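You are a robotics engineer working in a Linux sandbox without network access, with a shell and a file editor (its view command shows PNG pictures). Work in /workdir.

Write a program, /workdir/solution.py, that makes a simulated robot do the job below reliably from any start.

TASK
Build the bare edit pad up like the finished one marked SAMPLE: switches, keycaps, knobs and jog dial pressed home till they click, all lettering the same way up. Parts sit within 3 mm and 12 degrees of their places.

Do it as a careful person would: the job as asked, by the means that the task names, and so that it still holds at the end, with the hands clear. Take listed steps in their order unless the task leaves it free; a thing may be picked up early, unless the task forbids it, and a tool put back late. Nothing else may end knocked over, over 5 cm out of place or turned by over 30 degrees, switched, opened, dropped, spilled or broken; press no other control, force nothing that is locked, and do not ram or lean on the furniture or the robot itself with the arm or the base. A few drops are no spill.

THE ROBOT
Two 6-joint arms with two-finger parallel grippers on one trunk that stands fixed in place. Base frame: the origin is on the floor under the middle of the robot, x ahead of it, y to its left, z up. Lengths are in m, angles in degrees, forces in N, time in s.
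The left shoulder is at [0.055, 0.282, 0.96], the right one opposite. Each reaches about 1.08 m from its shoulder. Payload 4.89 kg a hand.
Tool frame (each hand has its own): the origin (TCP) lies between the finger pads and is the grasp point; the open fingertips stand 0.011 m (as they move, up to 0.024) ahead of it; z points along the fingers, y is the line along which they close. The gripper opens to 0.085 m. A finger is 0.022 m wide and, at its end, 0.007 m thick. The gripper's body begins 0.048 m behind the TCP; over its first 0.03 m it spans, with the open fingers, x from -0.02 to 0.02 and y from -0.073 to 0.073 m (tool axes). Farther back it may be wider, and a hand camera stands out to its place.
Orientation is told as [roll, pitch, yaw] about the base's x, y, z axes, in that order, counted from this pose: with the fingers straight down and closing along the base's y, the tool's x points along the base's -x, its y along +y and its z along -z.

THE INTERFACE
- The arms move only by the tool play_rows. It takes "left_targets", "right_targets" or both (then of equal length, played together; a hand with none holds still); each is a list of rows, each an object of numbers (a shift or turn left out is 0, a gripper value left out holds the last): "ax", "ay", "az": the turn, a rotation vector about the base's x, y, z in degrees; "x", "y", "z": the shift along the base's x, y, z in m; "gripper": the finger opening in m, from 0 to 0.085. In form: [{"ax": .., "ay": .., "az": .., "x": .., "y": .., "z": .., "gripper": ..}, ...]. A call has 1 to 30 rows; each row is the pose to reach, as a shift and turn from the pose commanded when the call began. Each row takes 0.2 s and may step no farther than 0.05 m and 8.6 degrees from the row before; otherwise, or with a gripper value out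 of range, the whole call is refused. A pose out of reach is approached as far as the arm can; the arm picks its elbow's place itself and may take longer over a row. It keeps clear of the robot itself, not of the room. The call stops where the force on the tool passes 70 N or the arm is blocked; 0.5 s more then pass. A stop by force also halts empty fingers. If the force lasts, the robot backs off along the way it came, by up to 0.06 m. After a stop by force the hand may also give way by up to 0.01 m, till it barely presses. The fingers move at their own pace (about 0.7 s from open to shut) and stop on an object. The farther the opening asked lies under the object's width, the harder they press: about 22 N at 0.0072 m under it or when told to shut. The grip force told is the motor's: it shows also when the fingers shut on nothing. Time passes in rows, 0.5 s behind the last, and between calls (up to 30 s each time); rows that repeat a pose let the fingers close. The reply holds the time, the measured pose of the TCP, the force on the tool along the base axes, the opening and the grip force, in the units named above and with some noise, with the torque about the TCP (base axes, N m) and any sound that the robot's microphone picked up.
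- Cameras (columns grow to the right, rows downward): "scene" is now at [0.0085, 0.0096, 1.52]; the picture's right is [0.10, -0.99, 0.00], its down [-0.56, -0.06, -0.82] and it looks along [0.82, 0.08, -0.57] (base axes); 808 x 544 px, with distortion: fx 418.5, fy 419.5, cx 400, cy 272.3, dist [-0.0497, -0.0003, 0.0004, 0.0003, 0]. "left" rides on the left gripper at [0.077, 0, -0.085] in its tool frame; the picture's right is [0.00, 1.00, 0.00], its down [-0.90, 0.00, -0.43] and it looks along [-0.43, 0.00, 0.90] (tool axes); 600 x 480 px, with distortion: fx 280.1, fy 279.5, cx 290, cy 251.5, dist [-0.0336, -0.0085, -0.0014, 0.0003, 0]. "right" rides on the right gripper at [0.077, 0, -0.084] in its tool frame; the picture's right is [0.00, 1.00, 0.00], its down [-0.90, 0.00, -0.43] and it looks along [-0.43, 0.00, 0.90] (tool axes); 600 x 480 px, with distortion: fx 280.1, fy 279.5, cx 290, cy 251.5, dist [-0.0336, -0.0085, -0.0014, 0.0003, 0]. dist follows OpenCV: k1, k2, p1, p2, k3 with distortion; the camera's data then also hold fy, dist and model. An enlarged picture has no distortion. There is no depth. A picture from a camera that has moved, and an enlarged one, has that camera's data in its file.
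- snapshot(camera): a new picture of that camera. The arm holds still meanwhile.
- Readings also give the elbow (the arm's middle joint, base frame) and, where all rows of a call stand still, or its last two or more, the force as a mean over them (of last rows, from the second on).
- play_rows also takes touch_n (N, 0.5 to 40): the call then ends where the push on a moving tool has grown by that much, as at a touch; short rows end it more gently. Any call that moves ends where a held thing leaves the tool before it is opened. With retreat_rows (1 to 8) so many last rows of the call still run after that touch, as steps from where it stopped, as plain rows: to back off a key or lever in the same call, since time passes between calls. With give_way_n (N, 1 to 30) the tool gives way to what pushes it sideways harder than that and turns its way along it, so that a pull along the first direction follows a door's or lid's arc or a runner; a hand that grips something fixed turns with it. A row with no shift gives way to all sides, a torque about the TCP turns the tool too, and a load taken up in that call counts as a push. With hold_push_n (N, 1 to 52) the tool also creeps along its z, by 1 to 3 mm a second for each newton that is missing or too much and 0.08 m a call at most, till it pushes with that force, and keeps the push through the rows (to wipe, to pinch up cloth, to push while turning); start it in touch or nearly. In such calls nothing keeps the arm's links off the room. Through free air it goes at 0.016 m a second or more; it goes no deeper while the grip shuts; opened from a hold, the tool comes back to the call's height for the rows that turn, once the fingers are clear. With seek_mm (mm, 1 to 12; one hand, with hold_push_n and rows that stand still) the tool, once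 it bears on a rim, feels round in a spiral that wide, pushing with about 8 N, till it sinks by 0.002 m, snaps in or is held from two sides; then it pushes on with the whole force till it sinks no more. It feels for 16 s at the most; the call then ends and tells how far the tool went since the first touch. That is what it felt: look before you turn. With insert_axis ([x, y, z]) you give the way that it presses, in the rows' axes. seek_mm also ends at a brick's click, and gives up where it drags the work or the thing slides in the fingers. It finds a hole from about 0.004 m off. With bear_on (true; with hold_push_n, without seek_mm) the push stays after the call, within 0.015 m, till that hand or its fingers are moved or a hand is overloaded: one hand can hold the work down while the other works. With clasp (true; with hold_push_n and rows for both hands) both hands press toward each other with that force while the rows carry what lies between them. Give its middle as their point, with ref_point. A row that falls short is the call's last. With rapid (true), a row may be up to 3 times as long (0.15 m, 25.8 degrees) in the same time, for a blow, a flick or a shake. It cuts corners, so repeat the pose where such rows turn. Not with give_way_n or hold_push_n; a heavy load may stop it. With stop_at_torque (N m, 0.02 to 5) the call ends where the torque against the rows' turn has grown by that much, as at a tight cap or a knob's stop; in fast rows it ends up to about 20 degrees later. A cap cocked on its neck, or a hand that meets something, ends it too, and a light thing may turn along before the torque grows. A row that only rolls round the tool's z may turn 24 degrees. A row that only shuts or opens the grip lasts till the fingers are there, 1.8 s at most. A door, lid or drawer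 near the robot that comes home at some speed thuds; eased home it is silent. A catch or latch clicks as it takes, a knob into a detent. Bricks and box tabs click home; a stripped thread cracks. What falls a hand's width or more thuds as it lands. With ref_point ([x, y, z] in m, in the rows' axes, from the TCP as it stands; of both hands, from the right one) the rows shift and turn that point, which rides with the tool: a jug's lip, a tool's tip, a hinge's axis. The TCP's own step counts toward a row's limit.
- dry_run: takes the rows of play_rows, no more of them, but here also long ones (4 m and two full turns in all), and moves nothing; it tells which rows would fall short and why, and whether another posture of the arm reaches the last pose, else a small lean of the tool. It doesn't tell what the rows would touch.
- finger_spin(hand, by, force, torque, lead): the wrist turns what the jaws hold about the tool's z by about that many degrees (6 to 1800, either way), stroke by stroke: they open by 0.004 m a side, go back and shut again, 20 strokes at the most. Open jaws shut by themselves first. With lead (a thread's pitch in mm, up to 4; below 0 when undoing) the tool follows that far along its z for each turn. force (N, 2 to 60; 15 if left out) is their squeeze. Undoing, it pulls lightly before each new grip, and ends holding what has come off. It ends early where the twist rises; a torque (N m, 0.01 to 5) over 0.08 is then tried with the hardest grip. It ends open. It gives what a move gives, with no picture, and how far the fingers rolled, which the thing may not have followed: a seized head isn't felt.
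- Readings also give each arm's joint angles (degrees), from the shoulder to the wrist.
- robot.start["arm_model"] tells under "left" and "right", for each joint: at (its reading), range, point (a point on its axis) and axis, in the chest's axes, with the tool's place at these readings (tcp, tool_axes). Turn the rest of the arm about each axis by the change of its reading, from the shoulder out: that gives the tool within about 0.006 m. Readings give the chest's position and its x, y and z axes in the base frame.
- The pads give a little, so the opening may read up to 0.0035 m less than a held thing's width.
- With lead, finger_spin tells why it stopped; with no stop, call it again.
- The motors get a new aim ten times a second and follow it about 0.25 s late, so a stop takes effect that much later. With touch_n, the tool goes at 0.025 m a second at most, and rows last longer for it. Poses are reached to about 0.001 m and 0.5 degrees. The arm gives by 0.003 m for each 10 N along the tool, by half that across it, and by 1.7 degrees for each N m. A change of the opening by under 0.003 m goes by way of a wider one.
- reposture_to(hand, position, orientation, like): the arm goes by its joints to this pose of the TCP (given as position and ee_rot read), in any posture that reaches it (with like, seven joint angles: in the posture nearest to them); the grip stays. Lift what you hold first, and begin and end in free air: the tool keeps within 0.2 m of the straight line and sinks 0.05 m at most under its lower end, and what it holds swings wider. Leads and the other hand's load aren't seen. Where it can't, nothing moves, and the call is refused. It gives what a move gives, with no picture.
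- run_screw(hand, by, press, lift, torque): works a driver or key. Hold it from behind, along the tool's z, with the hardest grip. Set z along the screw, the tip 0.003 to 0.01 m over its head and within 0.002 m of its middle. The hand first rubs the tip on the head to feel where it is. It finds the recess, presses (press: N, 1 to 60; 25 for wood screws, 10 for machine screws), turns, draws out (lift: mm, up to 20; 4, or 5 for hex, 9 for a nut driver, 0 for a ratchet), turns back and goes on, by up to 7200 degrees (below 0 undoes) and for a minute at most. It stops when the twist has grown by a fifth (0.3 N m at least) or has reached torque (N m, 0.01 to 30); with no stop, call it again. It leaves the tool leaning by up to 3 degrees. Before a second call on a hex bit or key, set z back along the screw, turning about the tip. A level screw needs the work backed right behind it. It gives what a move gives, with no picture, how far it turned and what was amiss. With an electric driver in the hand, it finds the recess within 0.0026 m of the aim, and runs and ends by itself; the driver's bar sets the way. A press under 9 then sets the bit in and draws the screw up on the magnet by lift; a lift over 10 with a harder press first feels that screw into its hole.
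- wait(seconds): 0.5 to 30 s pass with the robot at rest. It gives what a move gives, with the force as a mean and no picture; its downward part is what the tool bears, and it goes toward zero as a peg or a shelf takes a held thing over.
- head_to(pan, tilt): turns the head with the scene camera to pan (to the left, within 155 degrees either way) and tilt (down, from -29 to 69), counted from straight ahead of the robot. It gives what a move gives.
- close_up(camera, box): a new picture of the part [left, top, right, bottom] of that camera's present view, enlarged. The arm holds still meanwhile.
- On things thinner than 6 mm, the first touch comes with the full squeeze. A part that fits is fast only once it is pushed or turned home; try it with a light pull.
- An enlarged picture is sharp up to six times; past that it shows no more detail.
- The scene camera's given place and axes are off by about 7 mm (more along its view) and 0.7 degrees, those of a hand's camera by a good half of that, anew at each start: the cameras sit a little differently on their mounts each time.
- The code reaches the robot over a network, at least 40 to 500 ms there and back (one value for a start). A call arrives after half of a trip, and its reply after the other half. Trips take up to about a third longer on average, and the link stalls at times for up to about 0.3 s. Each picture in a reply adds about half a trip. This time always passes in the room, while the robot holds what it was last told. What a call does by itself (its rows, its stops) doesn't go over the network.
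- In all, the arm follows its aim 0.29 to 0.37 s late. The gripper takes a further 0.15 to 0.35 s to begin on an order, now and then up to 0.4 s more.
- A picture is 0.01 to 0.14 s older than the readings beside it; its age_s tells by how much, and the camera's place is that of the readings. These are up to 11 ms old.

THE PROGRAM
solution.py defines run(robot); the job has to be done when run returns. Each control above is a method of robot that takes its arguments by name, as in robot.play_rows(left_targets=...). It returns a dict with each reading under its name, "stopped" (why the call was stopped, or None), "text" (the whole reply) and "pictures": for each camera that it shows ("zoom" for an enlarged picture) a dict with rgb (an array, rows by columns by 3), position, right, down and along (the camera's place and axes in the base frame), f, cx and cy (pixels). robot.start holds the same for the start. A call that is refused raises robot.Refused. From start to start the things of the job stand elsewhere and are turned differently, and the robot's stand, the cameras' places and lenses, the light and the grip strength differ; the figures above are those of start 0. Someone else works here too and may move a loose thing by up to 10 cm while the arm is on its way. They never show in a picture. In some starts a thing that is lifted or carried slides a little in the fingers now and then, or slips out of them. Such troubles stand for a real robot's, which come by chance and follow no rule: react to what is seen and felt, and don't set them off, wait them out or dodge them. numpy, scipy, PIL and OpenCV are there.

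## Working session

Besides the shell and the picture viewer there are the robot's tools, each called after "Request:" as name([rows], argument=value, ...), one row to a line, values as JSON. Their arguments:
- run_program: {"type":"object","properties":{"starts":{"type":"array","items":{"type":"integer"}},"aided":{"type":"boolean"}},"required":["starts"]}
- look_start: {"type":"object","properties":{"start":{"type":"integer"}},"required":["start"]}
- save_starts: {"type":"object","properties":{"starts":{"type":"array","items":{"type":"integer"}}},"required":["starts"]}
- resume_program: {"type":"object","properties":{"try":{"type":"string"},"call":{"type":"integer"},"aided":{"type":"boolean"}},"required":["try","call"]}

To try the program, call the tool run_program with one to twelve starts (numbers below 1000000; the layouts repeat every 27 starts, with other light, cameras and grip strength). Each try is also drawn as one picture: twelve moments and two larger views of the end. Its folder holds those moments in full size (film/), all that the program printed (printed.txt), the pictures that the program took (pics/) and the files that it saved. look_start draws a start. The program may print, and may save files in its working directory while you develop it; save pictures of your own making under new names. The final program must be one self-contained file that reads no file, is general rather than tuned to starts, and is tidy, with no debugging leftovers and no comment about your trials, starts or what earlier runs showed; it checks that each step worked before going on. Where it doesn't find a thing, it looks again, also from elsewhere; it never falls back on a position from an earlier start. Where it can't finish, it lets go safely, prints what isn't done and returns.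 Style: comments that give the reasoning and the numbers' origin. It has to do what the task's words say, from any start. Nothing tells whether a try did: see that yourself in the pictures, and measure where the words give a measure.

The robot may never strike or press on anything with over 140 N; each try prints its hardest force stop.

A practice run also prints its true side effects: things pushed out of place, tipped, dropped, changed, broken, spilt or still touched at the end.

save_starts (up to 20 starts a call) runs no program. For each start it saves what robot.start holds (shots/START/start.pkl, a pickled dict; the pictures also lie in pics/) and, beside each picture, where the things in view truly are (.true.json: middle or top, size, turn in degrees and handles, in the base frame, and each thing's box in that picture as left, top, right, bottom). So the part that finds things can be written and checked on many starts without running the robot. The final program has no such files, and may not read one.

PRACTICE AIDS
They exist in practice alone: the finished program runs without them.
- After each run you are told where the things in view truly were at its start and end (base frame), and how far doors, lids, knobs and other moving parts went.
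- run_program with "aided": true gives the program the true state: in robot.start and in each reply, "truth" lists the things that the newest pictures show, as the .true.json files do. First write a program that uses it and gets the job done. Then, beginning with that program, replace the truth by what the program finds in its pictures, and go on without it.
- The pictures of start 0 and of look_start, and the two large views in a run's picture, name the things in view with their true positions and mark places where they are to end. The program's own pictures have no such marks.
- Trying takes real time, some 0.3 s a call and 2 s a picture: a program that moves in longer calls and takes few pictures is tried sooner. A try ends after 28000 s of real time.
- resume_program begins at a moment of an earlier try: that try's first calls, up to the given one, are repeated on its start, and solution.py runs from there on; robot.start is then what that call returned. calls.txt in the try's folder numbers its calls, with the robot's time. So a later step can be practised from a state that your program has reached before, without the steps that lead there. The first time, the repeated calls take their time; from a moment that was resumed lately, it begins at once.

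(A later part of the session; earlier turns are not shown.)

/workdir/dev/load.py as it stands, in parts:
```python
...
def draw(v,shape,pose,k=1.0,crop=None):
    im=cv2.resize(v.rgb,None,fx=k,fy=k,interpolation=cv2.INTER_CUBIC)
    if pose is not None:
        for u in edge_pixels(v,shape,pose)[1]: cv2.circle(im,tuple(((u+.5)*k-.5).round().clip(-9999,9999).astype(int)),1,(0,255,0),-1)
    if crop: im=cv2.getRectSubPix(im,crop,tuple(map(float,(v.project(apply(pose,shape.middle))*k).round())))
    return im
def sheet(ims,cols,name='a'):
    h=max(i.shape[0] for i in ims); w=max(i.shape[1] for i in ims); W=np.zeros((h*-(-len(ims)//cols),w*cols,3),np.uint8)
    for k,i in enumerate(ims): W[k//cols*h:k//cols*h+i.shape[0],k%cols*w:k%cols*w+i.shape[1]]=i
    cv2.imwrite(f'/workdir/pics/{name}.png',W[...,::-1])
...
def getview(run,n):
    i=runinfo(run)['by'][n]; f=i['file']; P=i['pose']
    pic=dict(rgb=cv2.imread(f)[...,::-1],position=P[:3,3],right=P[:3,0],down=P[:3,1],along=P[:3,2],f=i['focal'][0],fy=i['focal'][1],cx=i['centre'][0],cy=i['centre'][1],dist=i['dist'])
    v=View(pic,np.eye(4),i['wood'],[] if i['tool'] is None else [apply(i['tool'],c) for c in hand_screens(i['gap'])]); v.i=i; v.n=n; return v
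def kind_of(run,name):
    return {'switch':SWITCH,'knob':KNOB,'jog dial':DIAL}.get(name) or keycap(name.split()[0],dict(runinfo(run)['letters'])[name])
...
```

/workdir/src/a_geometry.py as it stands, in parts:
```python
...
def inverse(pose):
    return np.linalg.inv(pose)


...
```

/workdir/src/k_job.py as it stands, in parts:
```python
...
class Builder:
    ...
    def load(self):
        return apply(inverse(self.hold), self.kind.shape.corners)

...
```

```bash
cd /workdir && cat src/k_job.py
```

```text
# ----------------------------------------------------------------------------
# Knowing where things are
# ----------------------------------------------------------------------------

class Bench:
    """The arms, and what is known of the desk, the pad and the sample."""
    LOOK = 0.19  # from the camera to what it examines: the fingers then clear the pad

    def __init__(self, robot):
        self.robot = robot
        self.head = Camera(robot, "scene")
        self.arms = [Arm(robot, side) for side in ("left", "right")]
        for arm in self.arms:
            arm.camera = HandCamera(robot, arm)
        self.arm = None  # the one that is out over the desk
        self.pad = self.sample = self.desk = None
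        self.seats = seats_for([])

    def get_bearings(self):
        for arm in self.arms:
            arm.move(arm.parking)
        head_sighting = self.find_pad_and_sample()
        self.survey()
        seen_from_head = self.socket_middle()
        nearer, farther = sorted(self.arms, key=lambda arm: norm(seen_from_head - arm.base))
        self.calibrate(nearer, height_known=False)
        if norm((self.socket_middle() - seen_from_head)[:2]) < 35 * MM:  # or it was moved meanwhile
            self.head.mount_error = solve_mount([head_sighting], self.pad, [0.01] * 4)[0]
        # The farther arm can't vary its lean enough to tell the height by itself.
        self.calibrate(farther, height_known=True)
        self.survey()

    def socket_middle(self):
        return apply(self.pad, SOCKETS.mean(0))

    def head_close_ups(self):
        """Close-ups of the room that the arms reach, from the middle outward."""
        below_shoulders = self.arms[0].base[2] - 0.17
        for pan in (0, 35, -35):
            self.robot.head_to(pan=pan, tilt=41)
            self.head.snapshot()
            for x, y in itertools.product((0.85, 0.6, 1.1), (0.12, -0.12, 0.36, -0.36)):
                yield self.head.close_up(turn(UP * pan) @ [x, y, below_shoulders], 0.44)

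    def find_pad_and_sample(self):
        """Gives the head's view of the sockets, to calibrate it later."""
        for view in self.head_close_ups():
            found = find_sockets(view)
            if found:
                view = self.head.close_up(apply(found[0], SOCKETS.mean(0)), 0.34)
                found = find_sockets(view)
            if found:
                _, (self.pad, sockets) = best_of(
                    (search([view], BARE, [reading[0]], 2 * MM, 2 * MM)[0][0], reading)
                    for reading in (found, half_turned(*found)))
                self.head.wood = wood_shade(view, self.pad)
                self.read_sample()
                return view, sockets
        raise Mishap("the bare pad is nowhere to be seen")

    def read_sample(self):
        for view in self.head_close_ups():
            for rough in sample_poses(view)[:1]:
                sample = fit_sample(self.head.close_up(apply(rough, SOCKETS.mean(0)), 0.34))
                if sample is None:
                    continue
                view = self.head.close_up(sample[:3, 3], 0.25)
                self.sample = refine([view], FINISHED, sample, (X, Y, UP), (X, Y, UP))
                keycaps = read_keycaps(view, self.sample)
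                if len({kind.name for kind in keycaps}) == len(keycaps):
                    self.seats = seats_for(keycaps)
                    return
        raise Mishap("the sample can't be read")

    def calibrate(self, arm, height_known):
        """Finds how the hand's camera sits on its mount, which is off by more than
        the parts allow, from views of the sockets with the hand turned four ways."""
        for attempt in range(4):
            sightings = []
            for distance, wish in ((0.3, (0, 0)), (0.2, (-100, 0)), (0.2, (0, 30)),
                                   (0.2, (100, 0))):
                self.look_at(self.socket_middle(), distance + 0.02 * attempt, arm, wish=wish)
                for width in (0.15, 0.36):
                    view = arm.camera.close_up(self.socket_middle(), width)
                    found = find_sockets(view)
                    if found:
                        _, (self.pad, sockets) = best_of(
                            (reading[0][:3, 0] @ self.pad[:3, 0], reading)
                            for reading in (found, half_turned(*found)))
                        if height_known:
                            self.pad[2, 3] = self.desk.height + PAD_HEIGHT
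                        self.desk.set_height(self.pad)
                        sightings.append((view, sockets))
                        break
            if len(sightings) >= (4 if attempt < 2 else 3):
                spread = [100, 100, 0.01 if height_known else 100, 100]
                mount_error, pad, miss = solve_mount(sightings, self.pad, spread)
                # A larger miss means that the pad was moved between the views.
                if miss < 1.0 * MM:
                    arm.camera.mount_error, self.pad = mount_error, pad
                    arm.camera.wood = wood_shade(arm.camera.snapshot(), pad)
                    self.desk.set_height(pad)
                    return
        raise Mishap("the %s camera can't be calibrated" % arm.side)

    def survey(self):
        """Maps the desk anew from the head."""
        self.use(None)
        self.robot.head_to(pan=float(heading(self.pad[:3, 3])), tilt=41)
        self.head.snapshot()
        self.desk = Desk(self.pad)
        for y in (-0.45, -0.15, 0.15, 0.45):
            self.desk.add(self.head.close_up(self.pad[:3, 3] + [-0.02, y, 0], 0.55), self.pad)
        self.desk.find_edge()

    def relief(self, left_out=()):
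        return Relief(self.desk, [(pad_shape(self.seats), self.pad), (SAMPLE_ROOM, self.sample)],
                      left_out)

    def use(self, arm):
        """Only one arm works at a time; the other one waits beside the trunk."""
        if self.arm not in (arm, None):
            self.travel(self.arm.parking)
        self.arm = arm

    def travel(self, goal, gap=None, load=np.zeros((0, 3))):
        """Takes the working arm to a pose, as high as the hand and its `load` (points
        in the tool's frame) must go to pass 15 mm over all that is on the way."""
        arm = self.arm
        way = [arm.aim] + arm.way_between(arm.aim, goal)
        halfway = [(a + b) / 2 for a, b in zip(way, way[1:])]
        points, relief = np.vstack([*hand_points(arm.gap), load]), self.relief()
        lifts = [(relief.depths(apply(pose, points), widened=True).max() + 15 * MM, pose)
                 for pose in way[1:-1] + halfway]
        height = max([pose[2, 3] + lift for lift, pose in lifts if lift > 0], default=0)
        corners = [arm.aim]
        for pose in [arm.drawn_in(shifted(p, UP * max(height - p[2, 3], 0))) for p in way] + [goal]:
            if not np.allclose(pose, corners[-1], atol=1e-5):
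                corners.append(pose)
        rows = [row for a, b in zip(corners, corners[1:]) for row in arm.way_between(a, b)]
        reply = arm.play(rows or [goal], gap)
        if reply["stopped"] or not np.allclose(arm.aim, goal, atol=1e-4):
            raise Mishap("the arm didn't arrive: %s" % reply["stopped"])

    def look_at(self, point, distance=LOOK, arm=None, **wishes):
        """Brings a hand's camera over a point; the working arm's, if it can go there."""
        relief, options = self.relief(), []
        for each in [arm] if arm else self.arms:
            cost, pose = viewpoint(each, relief, point, distance, **wishes)
            options.append((-cost - (each is not self.arm), each, pose))
        merit, arm, pose = best_of(options)
        if not np.isfinite(merit):
            raise Mishap("no hand can look there")
        self.use(arm)
        self.travel(pose, gap=0.06)
        return arm.camera

    def follow_pad(self, view, anywhere=False):
        """Fits the pad anew, since presses nudge it and someone may have moved it.
        Tells whether the picture shows it."""
        shape = pad_shape(self.seats)
        yaws, step = (range(0, 360, 4), 4 * MM) if anywhere else ([0], 3 * MM)
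        _, rough = best_of(search([view], shape, [spun(self.pad, yaw) for yaw in yaws], 0.13, step))
        starts = [self.pad]
        if norm(apply(rough, SHAFTS) - apply(self.pad, SHAFTS)).max() > 1 * MM:
            near = [spun(rough, yaw) for yaw in np.arange(-4, 4.1, 0.8)]
            starts.append(best_of(search([view], shape, near, 6 * MM, 1 * MM))[1])
        poses = [refine([view], shape, start, reach=1.5 * MM) for start in starts]
        score, pose = best_of((agreement(view, shape, pose), pose) for pose in poses)
        if score > 0.6:
            self.pad = pose
        return score > 0.6

    def seek_pad(self, load=np.zeros((0, 3))):
        """Looks for the pad from where the hand is, then from higher up and elsewhere."""
        eyes = []
        for distance in (None, 0.3, 0.3, 0.36):
            if distance:
                _, pose = viewpoint(self.arm, self.relief(), self.pad[:3, 3], distance, eyes)
                self.travel(pose, load=load)
            view = self.arm.camera.snapshot()
            view.hide(apply(self.arm.tool, load))
            if self.follow_pad(view) or self.follow_pad(view, anywhere=True):
                self.desk.add(view, self.pad)
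                return
            eyes.append(view.eye)
        raise Mishap("the pad is out of sight")

    def candidates(self, kind, passed):
        """The likely places of a loose part, best first, without those `passed`."""
        fitted = [apply(self.pad, s.place) for s in self.seats if s.done and s.kind is kind]
        places = []
        for score, place in self.desk.likely_places(kind):
            ground = place - UP * Desk.PART_MIDDLE
            if (top_of(SAMPLE_ROOM.planes[0], self.sample, ground) < 60 * MM
                    and all(norm((place - other)[:2]) > 14 * MM for other in fitted + passed)):
                on_pad = top_of(CASE.planes[0], self.pad, ground) > 0
                places.append((score - 0.3 * on_pad - 0.3 * norm(place - self.pad[:3, 3]), place))
        return [place for _, place in sorted(places, key=lambda pair: -pair[0])]

    def examine(self, kind, place):
        """The pose of a loose part of this kind near a place, from two sides; or None."""
        views, heights = [], self.desk.height + kind.shape.middle[2] + np.arange(0, 46, 3) * MM
        for _ in range(2):
            camera = self.look_at(place, other_eyes=[view.eye for view in views],
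                                  arm=self.arm if views else None)
            self.desk.add(camera.snapshot(), self.pad)
            views.append(camera.close_up(place, 0.07 + 1.6 * kind.width))
            score, place = locate(views, kind, place, heights if views[1:] else [place[2]])
            if score < 0.2:
                return None
        quality, pose = fit_part(views, kind, place, self.desk.height)
        if quality < FAIR_FIT or any(
                s.done and s.kind is kind and norm(apply(self.pad, s.foot) - pose[:3, 3]) < 5 * MM
                for s in self.seats):
            return None
        if kind.lettering is not None and tilt_of(pose) < UPRIGHT:
            correlation, pose = lettering_up(views, kind, pose)
            if correlation < 0.45:
                return None
        if kind.grip_step < 90 and tilt_of(pose) > UPRIGHT:
            pose = spun(pose, heading(pose[2, :2]))  # so that its y is level
        return pose

    def find(self, kind, guess=None):
        """Looks at the likely places in turn. If the part isn't there, it maps the
        desk anew: first from the head, then also from the hands."""
        for thoroughness in range(3):
            if thoroughness:
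                self.survey()
            if thoroughness == 2:
                for y, x in itertools.product((0.4, 0.2, 0, -0.2, -0.4), (-0.08, 0.1)):
                    with suppress(Mishap):
                        camera = self.look_at(self.pad[:3, 3] + [x, y, 0], 0.25)
                        self.desk.add(camera.snapshot(), self.pad)
            passed = []
            for _ in range(5 + 3 * thoroughness):
                places = [guess] if guess is not None else self.candidates(kind, passed)
                if not places:
                    break
                with suppress(Mishap):
                    pose = self.examine(kind, places[0])
                    if pose is not None:
                        return pose
                passed, guess = passed + places[:guess is None], None
        return None


# ----------------------------------------------------------------------------
# Building up the pad
# ----------------------------------------------------------------------------

class Builder:
    FEEL = 5    # N; a touch that ends a move toward the desk or the pad
    PRESS = 12  # N; the parts click at 5 to 8, and round ones slide in the fingers from 15

    def __init__(self, bench):
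        self.bench = bench
        self.kind = self.hold = None  # what the working hand holds, and how

    @property
    def arm(self):
        return self.bench.arm

    @property
    def load(self):
        return apply(inverse(self.hold), self.kind.shape.corners)

    def build(self):
        bench = self.bench
        for _ in range(3):
            for seat in bench.seats:
                if not seat.done and (seat.under is None or seat.under.done):
                    self.fill(seat)
            if all(seat.done for seat in bench.seats):
                break

    def fill(self, seat):
        bench, guess = self.bench, None
        for _ in range(8):
            pose = bench.find(seat.kind, guess)
            if pose is None:
                return
            guess = apply(pose, seat.kind.shape.middle)
            try:
                grasp = self.choose_grasp(seat, pose)
                self.pick(seat.kind, pose, grasp)
                if grasp.spots is None:
                    self.insert(seat)
                    seat.done = True
                    return
                guess = self.set_down(grasp.spots, grasp.outlook)
            except Mishap as mishap:
                print("%s: %s; trying again" % (seat.kind.name, mishap))
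                guess = self.let_go(guess)

    def choose_grasp(self, seat, pose):
        bench, kind = self.bench, seat.kind
        relief = bench.relief([(kind.shape, pose)])
        seating = seating_grasps(bench.arms, relief, bench.pad, seat)
        seated = seat_poses(bench.pad, seat)
        best = cheapest_grasp(seating if tilt_of(pose) < UPRIGHT else [], relief, kind, pose, seated)
        spots = bench.desk.free_spots(kind, bench.pad[:3, 3] - 0.1 * X)
        if seating and len(spots) and best[0] > seating[0][0] + DETOUR:
            shifting = shifting_grasps(bench.arms, relief, kind, pose, spots, seating)
            best = min(best, cheapest_grasp(shifting, relief, kind, pose, seated),
                       key=lambda pair: pair[0])
        if best[1] is None:
            raise Mishap("it is out of reach")
        return best[1]

    def pick(self, kind, pose, grasp):
        bench, arm, shape = self.bench, grasp.arm, kind.shape
        bench.use(arm)
        bench.travel(shifted(pose @ grasp.hold, UP * HOVER), kind.width + OPENING)
        view = arm.camera.close_up(apply(pose, shape.middle), 0.04 + kind.width)
        pose = refine([view], shape, pose, reach=1.5 * MM)
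        if agreement(view, shape, pose) < 0.45:
            raise Mishap("it is no longer where it was")
        goal = pose @ grasp.hold
        above = shifted(goal, UP * np.ptp(apply(pose, shape.corners)[:, 2]))
        arm.move(above)
        arm.settle(above)
        arm.move(goal, touch_n=self.FEEL)
        if norm((arm.tool - goal)[:3, 3]) > 3 * MM:
            raise Mishap("the fingers met something")
        arm.settle(goal)
        arm.set_gap(0)
        # The fingers centre the part between them; across them it stays where it was.
        self.kind, self.hold = kind, grasp.hold @ pose_of((inverse(goal) @ arm.tool)[:3, 3] * [1, 0, 1])
        self.check_grip()
        arm.move(shifted(arm.aim, UP * HOVER))
        self.check_grip()

    def check_grip(self):
        if abs(self.arm.gap - self.kind.width) > 2.5 * MM:
            raise Mishap("it isn't held properly")

    def check_hold(self, view):
        """Whether the part still sits in the fingers as it was gripped."""
        self.check_grip()

    def carry(self, targets, outlook, height):
        """Brings the held part over the best of its possible poses, which it gives."""
        cost, target = best_target(self.arm, self.bench.relief(), self.kind, self.hold,
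                                   targets, outlook, self.arm.aim)
        if not np.isfinite(cost):
            raise Mishap("its place is out of reach")
        self.bench.travel(shifted(target @ self.hold, UP * height), load=self.load)
        self.check_grip()
        return target

    def insert(self, seat):
        bench, arm, kind = self.bench, self.arm, seat.kind
        for _ in range(3):
            target = self.carry(seat_poses(bench.pad, seat), 0, HOVER)
            on_pad = inverse(bench.pad) @ target
            bench.seek_pad(self.load)
            if np.allclose(bench.pad @ on_pad, target, atol=[0.05, 0.05, 0.05, 3 * MM]):
                break
        ready = UP * (kind.stroke + 3 * MM)
        if arm.move(shifted(bench.pad @ on_pad @ self.hold, ready), touch_n=self.FEEL)["stopped"]:
            raise Mishap("it met something over its place")
        view = arm.camera.close_up(target[:3, 3] + 25 * MM * arm.tool[:3, 0], 0.13)
        self.check_hold(view)
        view.hide(apply(arm.tool, self.load))
        if not bench.follow_pad(view) or norm((bench.pad @ on_pad - target)[:3, 3]) > 4 * MM:
            raise Mishap("the pad has moved")
        goal = bench.pad @ on_pad @ self.hold
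        clicked = False
        for offset in np.array([(0, 0, 0), X, -X, Y, -Y]) * 1.2 * MM:
            start = shifted(goal, ready + offset)
            arm.move(start)
            arm.settle(start)
            clicked = self.press(ready[2])
            if clicked:
                break
        self.release()
        if not self.is_home(seat) or not clicked:
            raise Mishap("it didn't go home")

    def press(self, depth):
        """Presses straight down; tells whether it clicked. The rows go on past home,
        because the arm gives by some 0.45 mm for each newton."""
        arm = self.arm
        depths = np.arange(2 * MM, depth + 0.7 * MM * self.PRESS, 2 * MM)
        reply = arm.play([shifted(arm.aim, -UP * d) for d in depths], touch_n=self.PRESS)
        return "snap" in reply["text"]

    def is_home(self, seat):
        return True

    def set_down(self, spots, outlook):
        """Gives the place where the part now lies."""
        arm, shape = self.arm, self.kind.shape
        target = self.carry(spots, outlook, 20 * MM)
        arm.move(shifted(target @ self.hold, -UP * MM), touch_n=self.FEEL / 2)
        self.release()
        return apply(target, shape.middle)

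    def release(self):
        self.arm.set_gap(max(self.kind.width, self.arm.gap) + OPENING)
        self.kind = self.hold = None
        self.arm.move(self.arm.drawn_in(shifted(self.arm.aim, UP * HOVER)))

    def let_go(self, guess):
        """After a mishap: gets the hand clear, and puts what it still holds on the desk.
        Gives the place where the part is likely to be."""
        arm, kind = self.arm, self.kind
        if kind:
            guess = apply(arm.tool @ inverse(self.hold), kind.shape.middle)
            guess[2] = self.bench.desk.height + Desk.PART_MIDDLE
        arm.move(arm.drawn_in(shifted(arm.aim, UP * HOVER)))
        if kind and arm.gap > 4 * MM:
            spots = self.bench.desk.free_spots(kind, guess, 30)
            axes = (arm.tool @ inverse(self.hold))[:3, :3]
            poses = np.array([shifted(kind.shape.resting(turn(UP * yaw) @ axes), spot)
                              for spot in spots for yaw in range(0, 360, 30)])
            guess = self.set_down(poses, 2 * norm(poses[:, :3, 3] - guess))
        self.kind = self.hold = None
        return guess


def run(robot):
    bench = Bench(robot)
    try:
        bench.get_bearings()
        Builder(bench).build()
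    except (Mishap, robot.Refused) as trouble:
        print("Stopped:", trouble)
    with suppress(Mishap, robot.Refused):
        bench.use(None)
    missing = [seat.kind.name for seat in bench.seats if not seat.done]
    print("Not done: " + ", ".join(missing) if missing else "The pad is built up.")
```

```bash
cd /workdir && cat dev/debug.py dev/load.py dev/build.sh dev/sub.py; ls runs; ls runs/011_start54
```

```text
# ==== DEVELOPMENT HOOKS ====
import pickle, time, traceback
np.set_printoptions(suppress=True, precision=1, linewidth=250, legacy='1.25')
class _D: n = 0; clock = 0; views = []; bench = None; truth = None; f = None
def _log(*a):
    if _D.f is None: _D.f = open('log.txt', 'a')
    print('%4d %5.0f' % (_D.n, _D.clock), *a, file=_D.f, flush=True)
class _Proxy:
    def __init__(s, r): s.r = r; s.start = r.start; s.Refused = r.Refused
    def __getattr__(s, name):
        def call(**kw):
            _D.n += 1
            reply = getattr(s.r, name)(**kw)
            _D.clock = reply.get('clock', _D.clock); _D.reply = reply
            heard = [l for l in reply['text'].splitlines() if 'heard' in l]
            if (reply['stopped'] and 'touch_n' not in kw) or heard: _log('   !', name, reply['stopped'], heard)
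            return reply
        return call
def _p(pose): return 'None' if pose is None else '%s yaw %.1f tilt %.1f' % (pose[:3, 3] / MM, heading(pose[:3, 0]), tilt_of(pose))
def _hook(owner, name, after):
    old = getattr(owner, name) if owner else globals()[name]
    def new(*a, **k):
        t = time.process_time(); r = old(*a, **k); _D.dt = time.process_time() - t
        after(r, *a, **k); return r
    setattr(owner, name, new) if owner else globals().__setitem__(name, new)
def _view(v, cam, picture):
    v.n = _D.n; arm = getattr(cam, 'arm', None); B = getattr(_D, 'builder', None)
    _D.views.append(dict(n=_D.n, name=cam.name, pose=v.pose.copy(), wood=v.wood, focal=v.focal, centre=v.centre, dist=v.dist, tool=arm and arm.tool, gap=arm and arm.gap,
        hold=B and B.hold, kind=B and B.kind and B.kind.name, pad=_D.bench and _D.bench.pad, done=_D.bench and [s.done for s in _D.bench.seats]))
_hook(Camera, 'view_of', _view); _hook(HandCamera, 'view_of', _view)
_hook(Bench, '__init__', lambda r, s, *a: setattr(_D, 'bench', s))
_hook(Builder, '__init__', lambda r, s, *a: setattr(_D, 'builder', s))
_hook(None, 'solve_mount', lambda r, s, *a: _log('mount', len(s), r[0][:3, 3] / MM, turn_of(r[0][:3, :3]), _p(r[1]), 'miss %.2f' % (r[2] / MM)))
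_hook(Bench, 'read_sample', lambda r, s: _log('sample', _p(s.sample), [x.kind.name[:3] for x in s.seats[8:16]]))
_hook(Bench, 'survey', lambda r, s: _log('survey'))
_hook(None, 'locate', lambda r, views, kind, guess, h: (r[0] < .2 or len(views) > 1) and _log('  locate', kind.name, [v.n for v in views], '%.2f' % r[0], r[1] / MM, 'off', (r[1] - guess) / MM))
_hook(None, 'fit_part', lambda r, views, kind, *a: _log('  fit', kind.name, 'q %.2f' % r[0], _p(r[1]), ['%.2f %.2f' % (agreement(v, kind.shape, r[1]), colour_agreement(v, kind.shape, r[1])) for v in views], 'cpu %.1f' % _D.dt))
_hook(None, 'lettering_up', lambda r, views, kind, pose: _log('  letters', kind.name, ['%.2f' % np.mean([lettering_match(v, kind, spun(r[1], a)) for v in views]) for a in range(0, 360, 90)]))
def _grasp(r, options, relief, kind, pose, *a):
    if r[1]:
        t = pose @ r[1].hold
        _log('  grasp', kind.name, 'cost %.1f' % r[0], r[1].arm.side, 'seat' if r[1].spots is None else 'DESK', 'slant %.0f' % angle_between(t[:3, 2], -UP), 'lean %.0f' % angle_between(r[1].hold[:3, 2], -UP), 'stretch %.3f roll %.0f' % r[1].arm.posture(t), 'clash %.1f' % clash(relief, t, kind.width + OPENING), 'cpu %.1f' % _D.dt)
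_hook(None, 'cheapest_grasp', _grasp)
_old_settle = Arm.settle
def _settle(s, goal, *a, **k):
    e0 = (s.tool - goal)[:3, 3] / MM; n = _D.n; r = _old_settle(s, goal, *a, **k)
    _log('    settle', e0, '->', (s.tool - goal)[:3, 3] / MM, _D.n - n, 'rot', turn_of(s.tool[:3, :3] @ goal[:3, :3].T)); _D.goal = goal; return r
Arm.settle = _settle
_hook(Builder, 'pick', lambda r, s, kind, *a: _log('  picked', kind.name, 'gap %.1f' % (s.arm.gap / MM)))
_hook(Builder, 'press', lambda r, s, depth, *a, **k: _log('  press', s.kind.name, r, 'end', (s.arm.tool - _D.goal)[:3, 3] / MM + UP * depth / MM, _D.reply[s.arm.side + '_force']))
_old_follow = Bench.follow_pad
def _follow(s, view, *a, **k):
    old = s.pad; t = time.process_time(); r = _old_follow(s, view, *a, **k)
    _log('    pad', view.n, r, '%.2f' % agreement(view, pad_shape(s.seats), s.pad), 'moved', (s.pad - old)[:3, 3] / MM, '%.2f' % wrap(heading(s.pad[:3, 0]) - heading(old[:3, 0])), 'cpu %.1f' % (time.process_time() - t)); return r
Bench.follow_pad = _follow
def _held(r, s, view):
    pose = s.arm.tool @ inverse(s.hold); x, y, z = s.arm.tool[:3, :3].T; sh = s.kind.shape
    one = refine([view], sh, pose, (x, y), ()); free = refine([view], sh, pose, (x, y, z), (y,))
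    _log('    held', s.kind.name, view.n, '%.2f' % agreement(view, sh, pose), 'xy', (one - pose)[:3, 3] @ s.arm.tool[:3, :3] / MM, '%.2f' % agreement(view, sh, one),
         'free', (free - pose)[:3, 3] @ s.arm.tool[:3, :3] / MM, '%.1f' % (turn_of(free[:3, :3] @ pose[:3, :3].T) @ y), '%.2f' % agreement(view, sh, free))
_hook(Builder, 'check_hold', _held)
_hook(Builder, 'set_down', lambda r, s, *a: _log('  set down', r / MM))
_hook(Builder, 'fill', lambda r, s, seat: _log('SEAT', s.bench.seats.index(seat), seat.kind.name, seat.done))
_hook(Mishap, '__init__', lambda r, s, *a: _log('MISHAP', *a))
_run = run
def run(robot):
    t = time.time()
    try: _run(_Proxy(robot))
    except Exception: _log(traceback.format_exc()); print(traceback.format_exc()[-600:])
    b = _D.bench
    _log('END pad', _p(b.pad), 'real %.0f cpu %.0f' % (time.time() - t, time.process_time()))
    pickle.dump(dict(views=_D.views, letters=[(s.kind.name, s.kind.lettering) for s in b.seats[8:16]], sample=b.sample, desk=b.desk and b.desk.height), open('views.pkl', 'wb'))
import glob,pickle,time,sys,os
for _f in sorted(glob.glob('/workdir/src/*.py')): exec(compile(open(_f).read(),_f,'exec'))
np.set_printoptions(suppress=True,precision=2,linewidth=200,legacy='1.25')
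def draw(v,shape,pose,k=1.0,crop=None):
    im=cv2.resize(v.rgb,None,fx=k,fy=k,interpolation=cv2.INTER_CUBIC)
    if pose is not None:
        for u in edge_pixels(v,shape,pose)[1]: cv2.circle(im,tuple(((u+.5)*k-.5).round().clip(-9999,9999).astype(int)),1,(0,255,0),-1)
    if crop: im=cv2.getRectSubPix(im,crop,tuple(map(float,(v.project(apply(pose,shape.middle))*k).round())))
    return im
def sheet(ims,cols,name='a'):
    h=max(i.shape[0] for i in ims); w=max(i.shape[1] for i in ims); W=np.zeros((h*-(-len(ims)//cols),w*cols,3),np.uint8)
    for k,i in enumerate(ims): W[k//cols*h:k//cols*h+i.shape[0],k%cols*w:k%cols*w+i.shape[1]]=i
    cv2.imwrite(f'/workdir/pics/{name}.png',W[...,::-1])
def old_views(f):
    CAL=pickle.load(open('dev/cal.pkl','rb')); L=pickle.load(open(f,'rb')); pad=CAL[f,'pad']@pose_of(-X*.5*MM); V={}
    for side,tag in (('scene','sz'),('left','wide'),('right','wide')):
        vs=[View(l['pic'],CAL.get((f,side),np.eye(4))) for l in L if l['tag']==tag and l['side']==side]
        if side=='scene':
            p=find_sockets(vs[1])[0]; a=apply(p,SOCKETS.mean(0))-vs[1].eye; b=apply(pad,SOCKETS.mean(0))-vs[1].eye
            for v in vs: v.pose[:3,:3]=turn(np.degrees(np.cross(unit(a),unit(b))))@v.pose[:3,:3]
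        else:
            for v in vs: v.unhidden[295:,:200]=0; v.unhidden[295:,385:]=0; v.unhidden[430:]=0
        w=wood_shade(vs[side=='scene'],pad)
        for v in vs: v.wood=w
        V[side]=vs
    return V,pad,L
import re,functools
@functools.lru_cache(None)
def runinfo(run):
    d=pickle.load(open(glob.glob(f'/workdir/runs/{run}')[0]+'/views.pkl','rb')); d['by']={v['n']:v for v in d['views']}
    for v,f in zip(d['views'],sorted(glob.glob(f'/workdir/runs/{run}/pics/*.png'),key=lambda f:int(f.split('/')[-1].split('_')[0]))[3:]): v['file']=f
    return d
def getview(run,n):
    i=runinfo(run)['by'][n]; f=i['file']; P=i['pose']
    pic=dict(rgb=cv2.imread(f)[...,::-1],position=P[:3,3],right=P[:3,0],down=P[:3,1],along=P[:3,2],f=i['focal'][0],fy=i['focal'][1],cx=i['centre'][0],cy=i['centre'][1],dist=i['dist'])
    v=View(pic,np.eye(4),i['wood'],[] if i['tool'] is None else [apply(i['tool'],c) for c in hand_screens(i['gap'])]); v.i=i; v.n=n; return v
def kind_of(run,name):
    return {'switch':SWITCH,'knob':KNOB,'jog dial':DIAL}.get(name) or keycap(name.split()[0],dict(runinfo(run)['letters'])[name])
def cases(pattern):
    for f in sorted(glob.glob(f'/workdir/runs/{pattern}/log.txt')):
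        run=f.split('/')[-2]
        for m in re.finditer(r'locate (.*?) \[(\d+), (\d+)\] ([-\d.]+) \[(.*?)\]',open(f).read()):
            yield run,m[1],(int(m[2]),int(m[3])),float(m[4]),np.array(m[5].split(),float)*MM
def crop(v,p,w=.045,size=200,label=''):
    k=size/(w*v.scale_at(p)); u=v.project(p)
    im=cv2.warpAffine(v.rgb,np.array([[k,0,size/2-k*u[0]],[0,k,size/2-k*u[1]]]),(size,size),flags=cv2.INTER_AREA)
    cv2.putText(im,label,(2,12),0,.42,(0,255,255),1,cv2.LINE_AA); return im
#!/bin/sh
cd /workdir; cat $(LC_ALL=C ls src/*.py) "$@" > solution.py; python -c "import solution" && wc -l solution.py
def sub(f,a,b,n=1):
    p='/workdir/src/'+f if '/' not in f else '/workdir/'+f
    s=open(p).read(); assert s.count(a)>=1,(f,a); assert n==0 or s.count(a)==n,(f,a,s.count(a)); open(p,'w').write(s.replace(a,b))
def between(f,a,b,new):
    p='/workdir/src/'+f if '/' not in f else '/workdir/'+f
    s=open(p).read(); i=s.index(a); j=s.index(b,i+1) if b else len(s); open(p,'w').write(s[:i]+new+s[j:])
003_start0
004_start0
005_start0
006_start0
007_start0
008_start29
008_start30
008_start46
009_start27
009_start32
009_start37
009_start41
009_start42
009_start43
009_start47
009_start51
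009_start52
010_start54
011_start54
011_start55
011_start58
011_start59
calls.txt
film
film.png
log.txt
pics
printed.txt
solution.py
views.pkl
```

```bash
cd /workdir && grep -h held runs/011_start*/log.txt | awk '{print}' | cut -c1-140 | awk 'NR%1==0' | sed 's/  */ /g' | grep -v "xy \[-\? \?0\.[0-3]\? -\?0\.[0-3]\? -\?0\. \?\]" | head -40; grep -n -B12 -A25 "left the tool" runs/011_start58/log.txt | cut -c1-190 | sed 's/  */ /g' | head -70
```

```text
 148 214 held switch 148 0.54 xy [-0.5 -0.3 0. ] 0.86 free [-0.1 -0.3 -0.7] -0.7 0.87
 623 874 held blue keycap 623 0.36 xy [ 0.4 -0. 0. ] 0.54 free [-1.2 -0. 2.6] 3.8 0.70
1488 2183 MISHAP it isn't held properly
1490 2186 MISHAP it isn't held properly
1491 2189 ! play_rows stopped in row 8 (left hand): the held thing left the tool; the commanded pose is now the measured one []
1491 2189 MISHAP the arm didn't arrive: stopped in row 8 (left hand): the held thing left the tool; the commanded pose is now the measured 
 117 142 held switch 117 0.65 xy [ 0.4 -0.1 0. ] 0.87 free [ 1.7 -0.1 -1.9] 0.5 0.85
 981 1133 held switch 981 0.61 xy [ 0.5 -0.2 -0. ] 0.82 free [ 1.1 -0.2 -1.1] -0.3 0.82
1153 1343 held blue keycap 1153 0.66 xy [-0.4 0.2 0. ] 0.85 free [-1.2 0.2 1.6] 1.5 0.97
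1220 1423 held green keycap 1220 0.66 xy [-0.1 -0.5 0. ] 0.68 free [-0.9 -0.2 0.9] -0.4 0.68
2256 2764 MISHAP it isn't held properly
2258 2767 MISHAP it isn't held properly
 173 212 ! play_rows stopped in row 9 (left hand): the held thing left the tool; the commanded pose is now the measured one []
 173 212 MISHAP the arm didn't arrive: stopped in row 9 (left hand): the held thing left the tool; the commanded pose is now the measured 
 391 466 held switch 391 0.69 xy [ 0.4 -0. 0. ] 0.91 free [ 1.1 -0.1 -1. ] -0.1 0.93
 497 592 held switch 497 0.57 xy [ 0.4 -0. 0. ] 0.78 free [ 1.3 0. -1.3] -0.1 0.83
 764 892 held white keycap 764 0.34 xy [-0.5 0.2 -0. ] 0.65 free [ 0.1 0.2 -0.4] 2.5 0.74
 965 1146 MISHAP it isn't held properly
1163 1397 MISHAP it isn't held properly
1165 1399 MISHAP it isn't held properly
 453 726 held blue keycap 453 0.52 xy [-0.5 0. -0. ] 0.56 free [-1.3 -0. 1.7] 2.0 0.72
 486 780 held orange keycap 486 0.14 xy [ 1.6 -0. 0. ] 0.57 free [ 6.6 0. -10.7] -7.5 0.69
 560 892 held white keycap 560 0.31 xy [-0.9 0. -0. ] 0.65 free [-0.7 -0. -0.5] -2.7 0.71
 660 1055 held green keycap 660 0.50 xy [-0.4 -0. 0. ] 0.67 free [-0.2 -0. -0. ] 1.4 0.71
 860 1376 MISHAP it isn't held properly
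 861 1377 ! play_rows stopped in row 1 (left hand): the held thing left the tool; the commanded pose is now the measured one []
 987 1578 held knob 987 0.54 xy [-0.4 -0. -0. ] 0.79 free [-2.4 -0.1 2.3] -1.0 0.84
1056 1685 held black keycap 1056 0.56 xy [-0.1 0.4 -0. ] 0.80 free [-1.8 0.3 1.8] -2.1 0.91
36- 134 165 press switch False end [-0.3 -0.5 0.2] [0.3, -3.2, 0.2]
37- 139 170 settle [ 0.7 0.6 -0.2] -> [-0. 0.2 0.4] 4 rot [0.1 0. 0.3]
38- 140 172 press switch False end [-0.1 0.9 0.2] [0.6, 1.5, 1.0]
39- 142 175 MISHAP it didn't go home
40- 151 182 locate switch [147, 151] 0.53 [803.7 131.9 805.3] off [ 4.5 1.5 18. ]
41- 151 182 fit switch q 0.26 [795.3 137. 782.3] yaw 1.6 tilt 25.0 ['0.27 0.09', '0.24 0.44'] cpu 2.9
42- 159 192 locate switch [155, 159] 1.06 [891.5 246.4 787.3] off [-1.5 0. -0.6]
43- 159 192 fit switch q 0.87 [892.4 246.8 779.9] yaw 75.2 tilt 0.0 ['0.83 0.94', '0.88 0.84'] cpu 0.2
44- 159 192 grasp switch cost 0.1 left seat slant 0 lean 0 stretch 0.746 roll -12 clash 0.0 cpu 0.0
45- 165 202 settle [-0. -1.1 -1.4] -> [-0.2 -0.2 -0.3] 2 rot [ 0.2 -0.4 -0.3]
46- 170 207 settle [-0.2 -0.2 -0.7] -> [ 0.9 -0.3 1.3] 4 rot [-0.3 0.1 -0.3]
47- 172 210 picked switch gap 15.6
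48: 173 212 ! play_rows stopped in row 9 (left hand): the held thing left the tool; the commanded pose is now the measured one []
49: 173 212 MISHAP the arm didn't arrive: stopped in row 9 (left hand): the held thing left the tool; the commanded pose is now the measured one
50- 182 221 locate switch [178, 182] 0.76 [861.5 126.4 805.3] off [-6. 3. 17.4]
51- 182 221 fit switch q 0.76 [863.7 124.8 799. ] yaw 90.0 tilt 5.4 ['0.90 0.84', '0.80 0.66'] cpu 0.3
52- 190 228 locate switch [186, 190] 0.91 [768.5 -65.6 790.3] off [ 0. -1.5 2.4]
53- 190 228 fit switch q 0.85 [769. -65.3 779.9] yaw 77.4 tilt 0.0 ['0.85 0.75', '0.89 0.88'] cpu 0.1
54- 190 228 grasp switch cost 0.1 left seat slant 0 lean 0 stretch 0.755 roll 13 clash 0.0 cpu 0.0
55- 198 239 settle [0.4 0.4 0.2] -> [-0.1 -0. 0.3] 4 rot [-0.4 -0.1 0.1]
56- 200 242 settle [-0. -0. 0.9] -> [-0.2 -0.1 -0.1] 1 rot [ 0.1 -0. -0.4]
57- 202 244 picked switch gap 15.6
58- 205 249 pad 205 True 0.85 moved [-0.1 -0.1 0. ] 0.04 cpu 0.2
59- 206 251 ! play_rows stopped in row 1 (left hand): the force on the tool changed by as much as was asked; the commanded pose now lies on the row's line, as far along as the tool got 
60- 206 251 MISHAP it met something over its place
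61- 211 258 set down [881. 175.9 787.3]
62- 219 264 locate switch [215, 219] 1.07 [882.5 177.4 787.3] off [ 0. 0. -0.]
63- 219 264 fit switch q 0.93 [883.2 176.9 779.9] yaw 0.1 tilt 0.0 ['0.91 0.94', '0.92 0.96'] cpu 0.1
64- 219 264 grasp switch cost 0.1 left seat slant 0 lean 0 stretch 0.754 roll 8 clash 0.0 cpu 0.0
65- 227 274 settle [0.4 1.6 0.8] -> [-0. 0.4 -1. ] 4 rot [-0.2 0.1 -0. ]
66- 232 279 settle [ 0.5 0.2 -0.7] -> [0.2 1.1 0.3] 4 rot [ 0.3 -0.4 -0. ]
67- 234 282 picked switch gap 15.3
68- 237 286 pad 237 True 0.75 moved [0.1 0.1 0. ] 0.51 cpu 0.2
69- 238 288 MISHAP it met something over its place
70- 243 295 set down [860. 175.9 787.3]
71- 251 301 locate switch [247, 251] 1.07 [860. 177.4 787.3] off [ 0. 0. -0.]
72- 251 301 fit switch q 0.91 [860. 178. 779.9] yaw 0.9 tilt 0.0 ['0.89 0.95', '0.91 0.91'] cpu 0.1
73- 251 301 grasp switch cost 0.1 left seat slant 0 lean 0 stretch 0.731 roll 8 clash 0.0 cpu 0.0
74- 258 310 settle [ 0.5 -0.8 1. ] -> [ 0.1 0.2 -0.3] 3 rot [-0.1 -0.2 0.2]
```

```bash
cd /workdir && ls shots | head -3; ls shots/2 shots/2/pics; python -c "
import json
d=json.load(open('shots/2/pics/000_scene.true.json'))
print(type(d), len(d))
for t in (d if isinstance(d,list) else d.get('things',d)): print(str(t)[:150])
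" | head -40
```

```text
0
1
10
shots/2:
pics
start.pkl

shots/2/pics:
000_left.json
000_left.png
000_left.true.json
000_right.json
000_right.png
000_right.true.json
000_scene.json
000_scene.png
000_scene.true.json
<class 'dict'> 2
{'name': 'bare edit pad', 'centre': [0.795, 0.0, 0.798], 'size': [0.19, 0.1, 0.036], 'yaw': -90.0, 'tilt': 0, 'foot_top_z': [0.78, 0.816], 'box': [334
{'name': 'key switch', 'centre': [0.756, 0.119, 0.788], 'size': [0.016, 0.016, 0.015], 'yaw': 13.0, 'tilt': 90, 'foot_top_z': [0.78, 0.796], 'box': [3
{'name': 'rec keycap', 'centre': [0.746, -0.156, 0.786], 'size': [0.018, 0.018, 0.012], 'yaw': -84.0, 'tilt': 0, 'foot_top_z': [0.78, 0.791], 'box': [
{'name': 'key switch', 'centre': [0.685, 0.066, 0.787], 'size': [0.016, 0.016, 0.015], 'yaw': -51.0, 'tilt': 0, 'foot_top_z': [0.78, 0.795], 'box': [3
{'name': 'play keycap', 'centre': [0.792, -0.429, 0.786], 'size': [0.018, 0.018, 0.012], 'yaw': 119.0, 'tilt': 0, 'foot_top_z': [0.78, 0.791], 'box': 
{'name': 'key switch', 'centre': [0.679, 0.114, 0.787], 'size': [0.016, 0.016, 0.015], 'yaw': 7.0, 'tilt': 0, 'foot_top_z': [0.78, 0.795], 'box': [322
{'name': 'stop keycap', 'centre': [0.69, -0.31, 0.786], 'size': [0.018, 0.018, 0.012], 'yaw': 156.0, 'tilt': 0, 'foot_top_z': [0.78, 0.791], 'box': [4
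{'name': 'key switch', 'centre': [0.67, 0.257, 0.787], 'size': [0.016, 0.016, 0.015], 'yaw': -91.0, 'tilt': 0, 'foot_top_z': [0.78, 0.795], 'box': [25
{'name': 'loop keycap', 'centre': [0.695, -0.149, 0.786], 'size': [0.018, 0.018, 0.012], 'yaw': -147.0, 'tilt': 0, 'foot_top_z': [0.78, 0.791], 'box':
{'name': 'key switch', 'centre': [0.878, -0.018, 0.787], 'size': [0.016, 0.016, 0.015], 'yaw': -56.0, 'tilt': 0, 'foot_top_z': [0.78, 0.795], 'box': [
{'name': 'undo keycap', 'centre': [0.741, -0.34, 0.786], 'size': [0.018, 0.018, 0.012], 'yaw': 57.0, 'tilt': 0, 'foot_top_z': [0.78, 0.791], 'box': [5
{'name': 'key switch', 'centre': [0.881, 0.366, 0.787], 'size': [0.016, 0.016, 0.015], 'yaw': -37.0, 'tilt': 0, 'foot_top_z': [0.78, 0.795], 'box': [2
{'name': 'mark keycap', 'centre': [0.706, -0.075, 0.786], 'size': [0.018, 0.018, 0.012], 'yaw': 120.0, 'tilt': 0, 'foot_top_z': [0.78, 0.791], 'box': 
{'name': 'key switch', 'centre': [0.884, 0.226, 0.787], 'size': [0.016, 0.016, 0.015], 'yaw': 43.0, 'tilt': 0, 'foot_top_z': [0.78, 0.795]}
{'name': 'solo keycap', 'centre': [0.719, -0.2, 0.786], 'size': [0.018, 0.018, 0.012], 'yaw': -77.0, 'tilt': 0, 'foot_top_z': [0.78, 0.791], 'box': [4
{'name': 'key switch', 'centre': [0.825, 0.283, 0.787], 'size': [0.016, 0.016, 0.015], 'yaw': -3.0, 'tilt': 0, 'foot_top_z': [0.78, 0.795], 'box': [25
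```

```bash
cd /workdir && export OMP_NUM_THREADS=1 && cat > /tmp/t.py <<'E'
exec(open('dev/load.py').read())
ims=[]
for run,n in [('011_start59',453),('011_start59',486),('011_start59',560),('011_start59',660),('011_start54',623),('011_start58',764),('011_start59',987),('011_start58',391)]:
    v=getview(run,n); k=kind_of(run,v.i['kind']); pose=v.i['tool']@inverse(v.i['hold'])
    ims.append(draw(v,k.shape,pose,2.5,(330,330)))
sheet(ims,4)
E
python /tmp/t.py; grep -n -B8 -A6 " 486 .*held" runs/011_start59/log.txt | sed 's/  */ /g' | cut -c1-170
```

```text
154- 469 748 fit orange keycap q 0.80 [956.5 117.5 780.5] yaw 70.5 tilt 0.0 ['0.73 0.77', '0.85 0.87'] cpu 0.1
155- 469 748 letters orange keycap ['0.93', '0.05', '0.77', '0.07']
156- 469 748 grasp orange keycap cost 5.4 left seat slant 9 lean 9 stretch 0.800 roll -9 clash 0.0 cpu 0.0
157- 469 748 grasp orange keycap cost 8.5 left DESK slant 10 lean 10 stretch 0.796 roll -9 clash 0.0 cpu 0.0
158- 475 762 settle [ 0.1 -0.4 -0.2] -> [ 0.1 -0.2 0.2] 2 rot [ 0.3 -0.3 -0. ]
159- 478 766 settle [ 0.1 -0.1 -0.7] -> [ 0.1 0.1 -0.1] 2 rot [0.3 0.1 0.3]
160- 480 769 picked orange keycap gap 17.4
161- 483 775 pad 483 True 0.72 moved [ 0.4 -0.3 0. ] -0.07 cpu 0.3
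162: 486 780 held orange keycap 486 0.14 xy [ 1.6 -0. 0. ] 0.57 free [ 6.6 0. -10.7] -7.5 0.69
163- 486 780 pad 486 True 0.86 moved [-0. -0.1 0. ] 0.05 cpu 0.2
164- 491 787 settle [-0.1 -0.4 -0.3] -> [ 0.2 -0. 0.3] 4 rot [-0.3 0.2 -0.1]
165- 492 789 ! play_rows stopped in row 7 (left hand): the force on the tool changed by as much as was asked; the commanded pose now lies on the row's line, as far along 
166- 492 789 press orange keycap True end [-0. -0.4 2.3] [0.7, 0.0, 0.8]
167- 494 792 SEAT 9 orange keycap True
168- 502 801 locate purple keycap [498, 502] 1.01 [715.9 -23.2 786.1] off [ 0. 0. -2.3]
```

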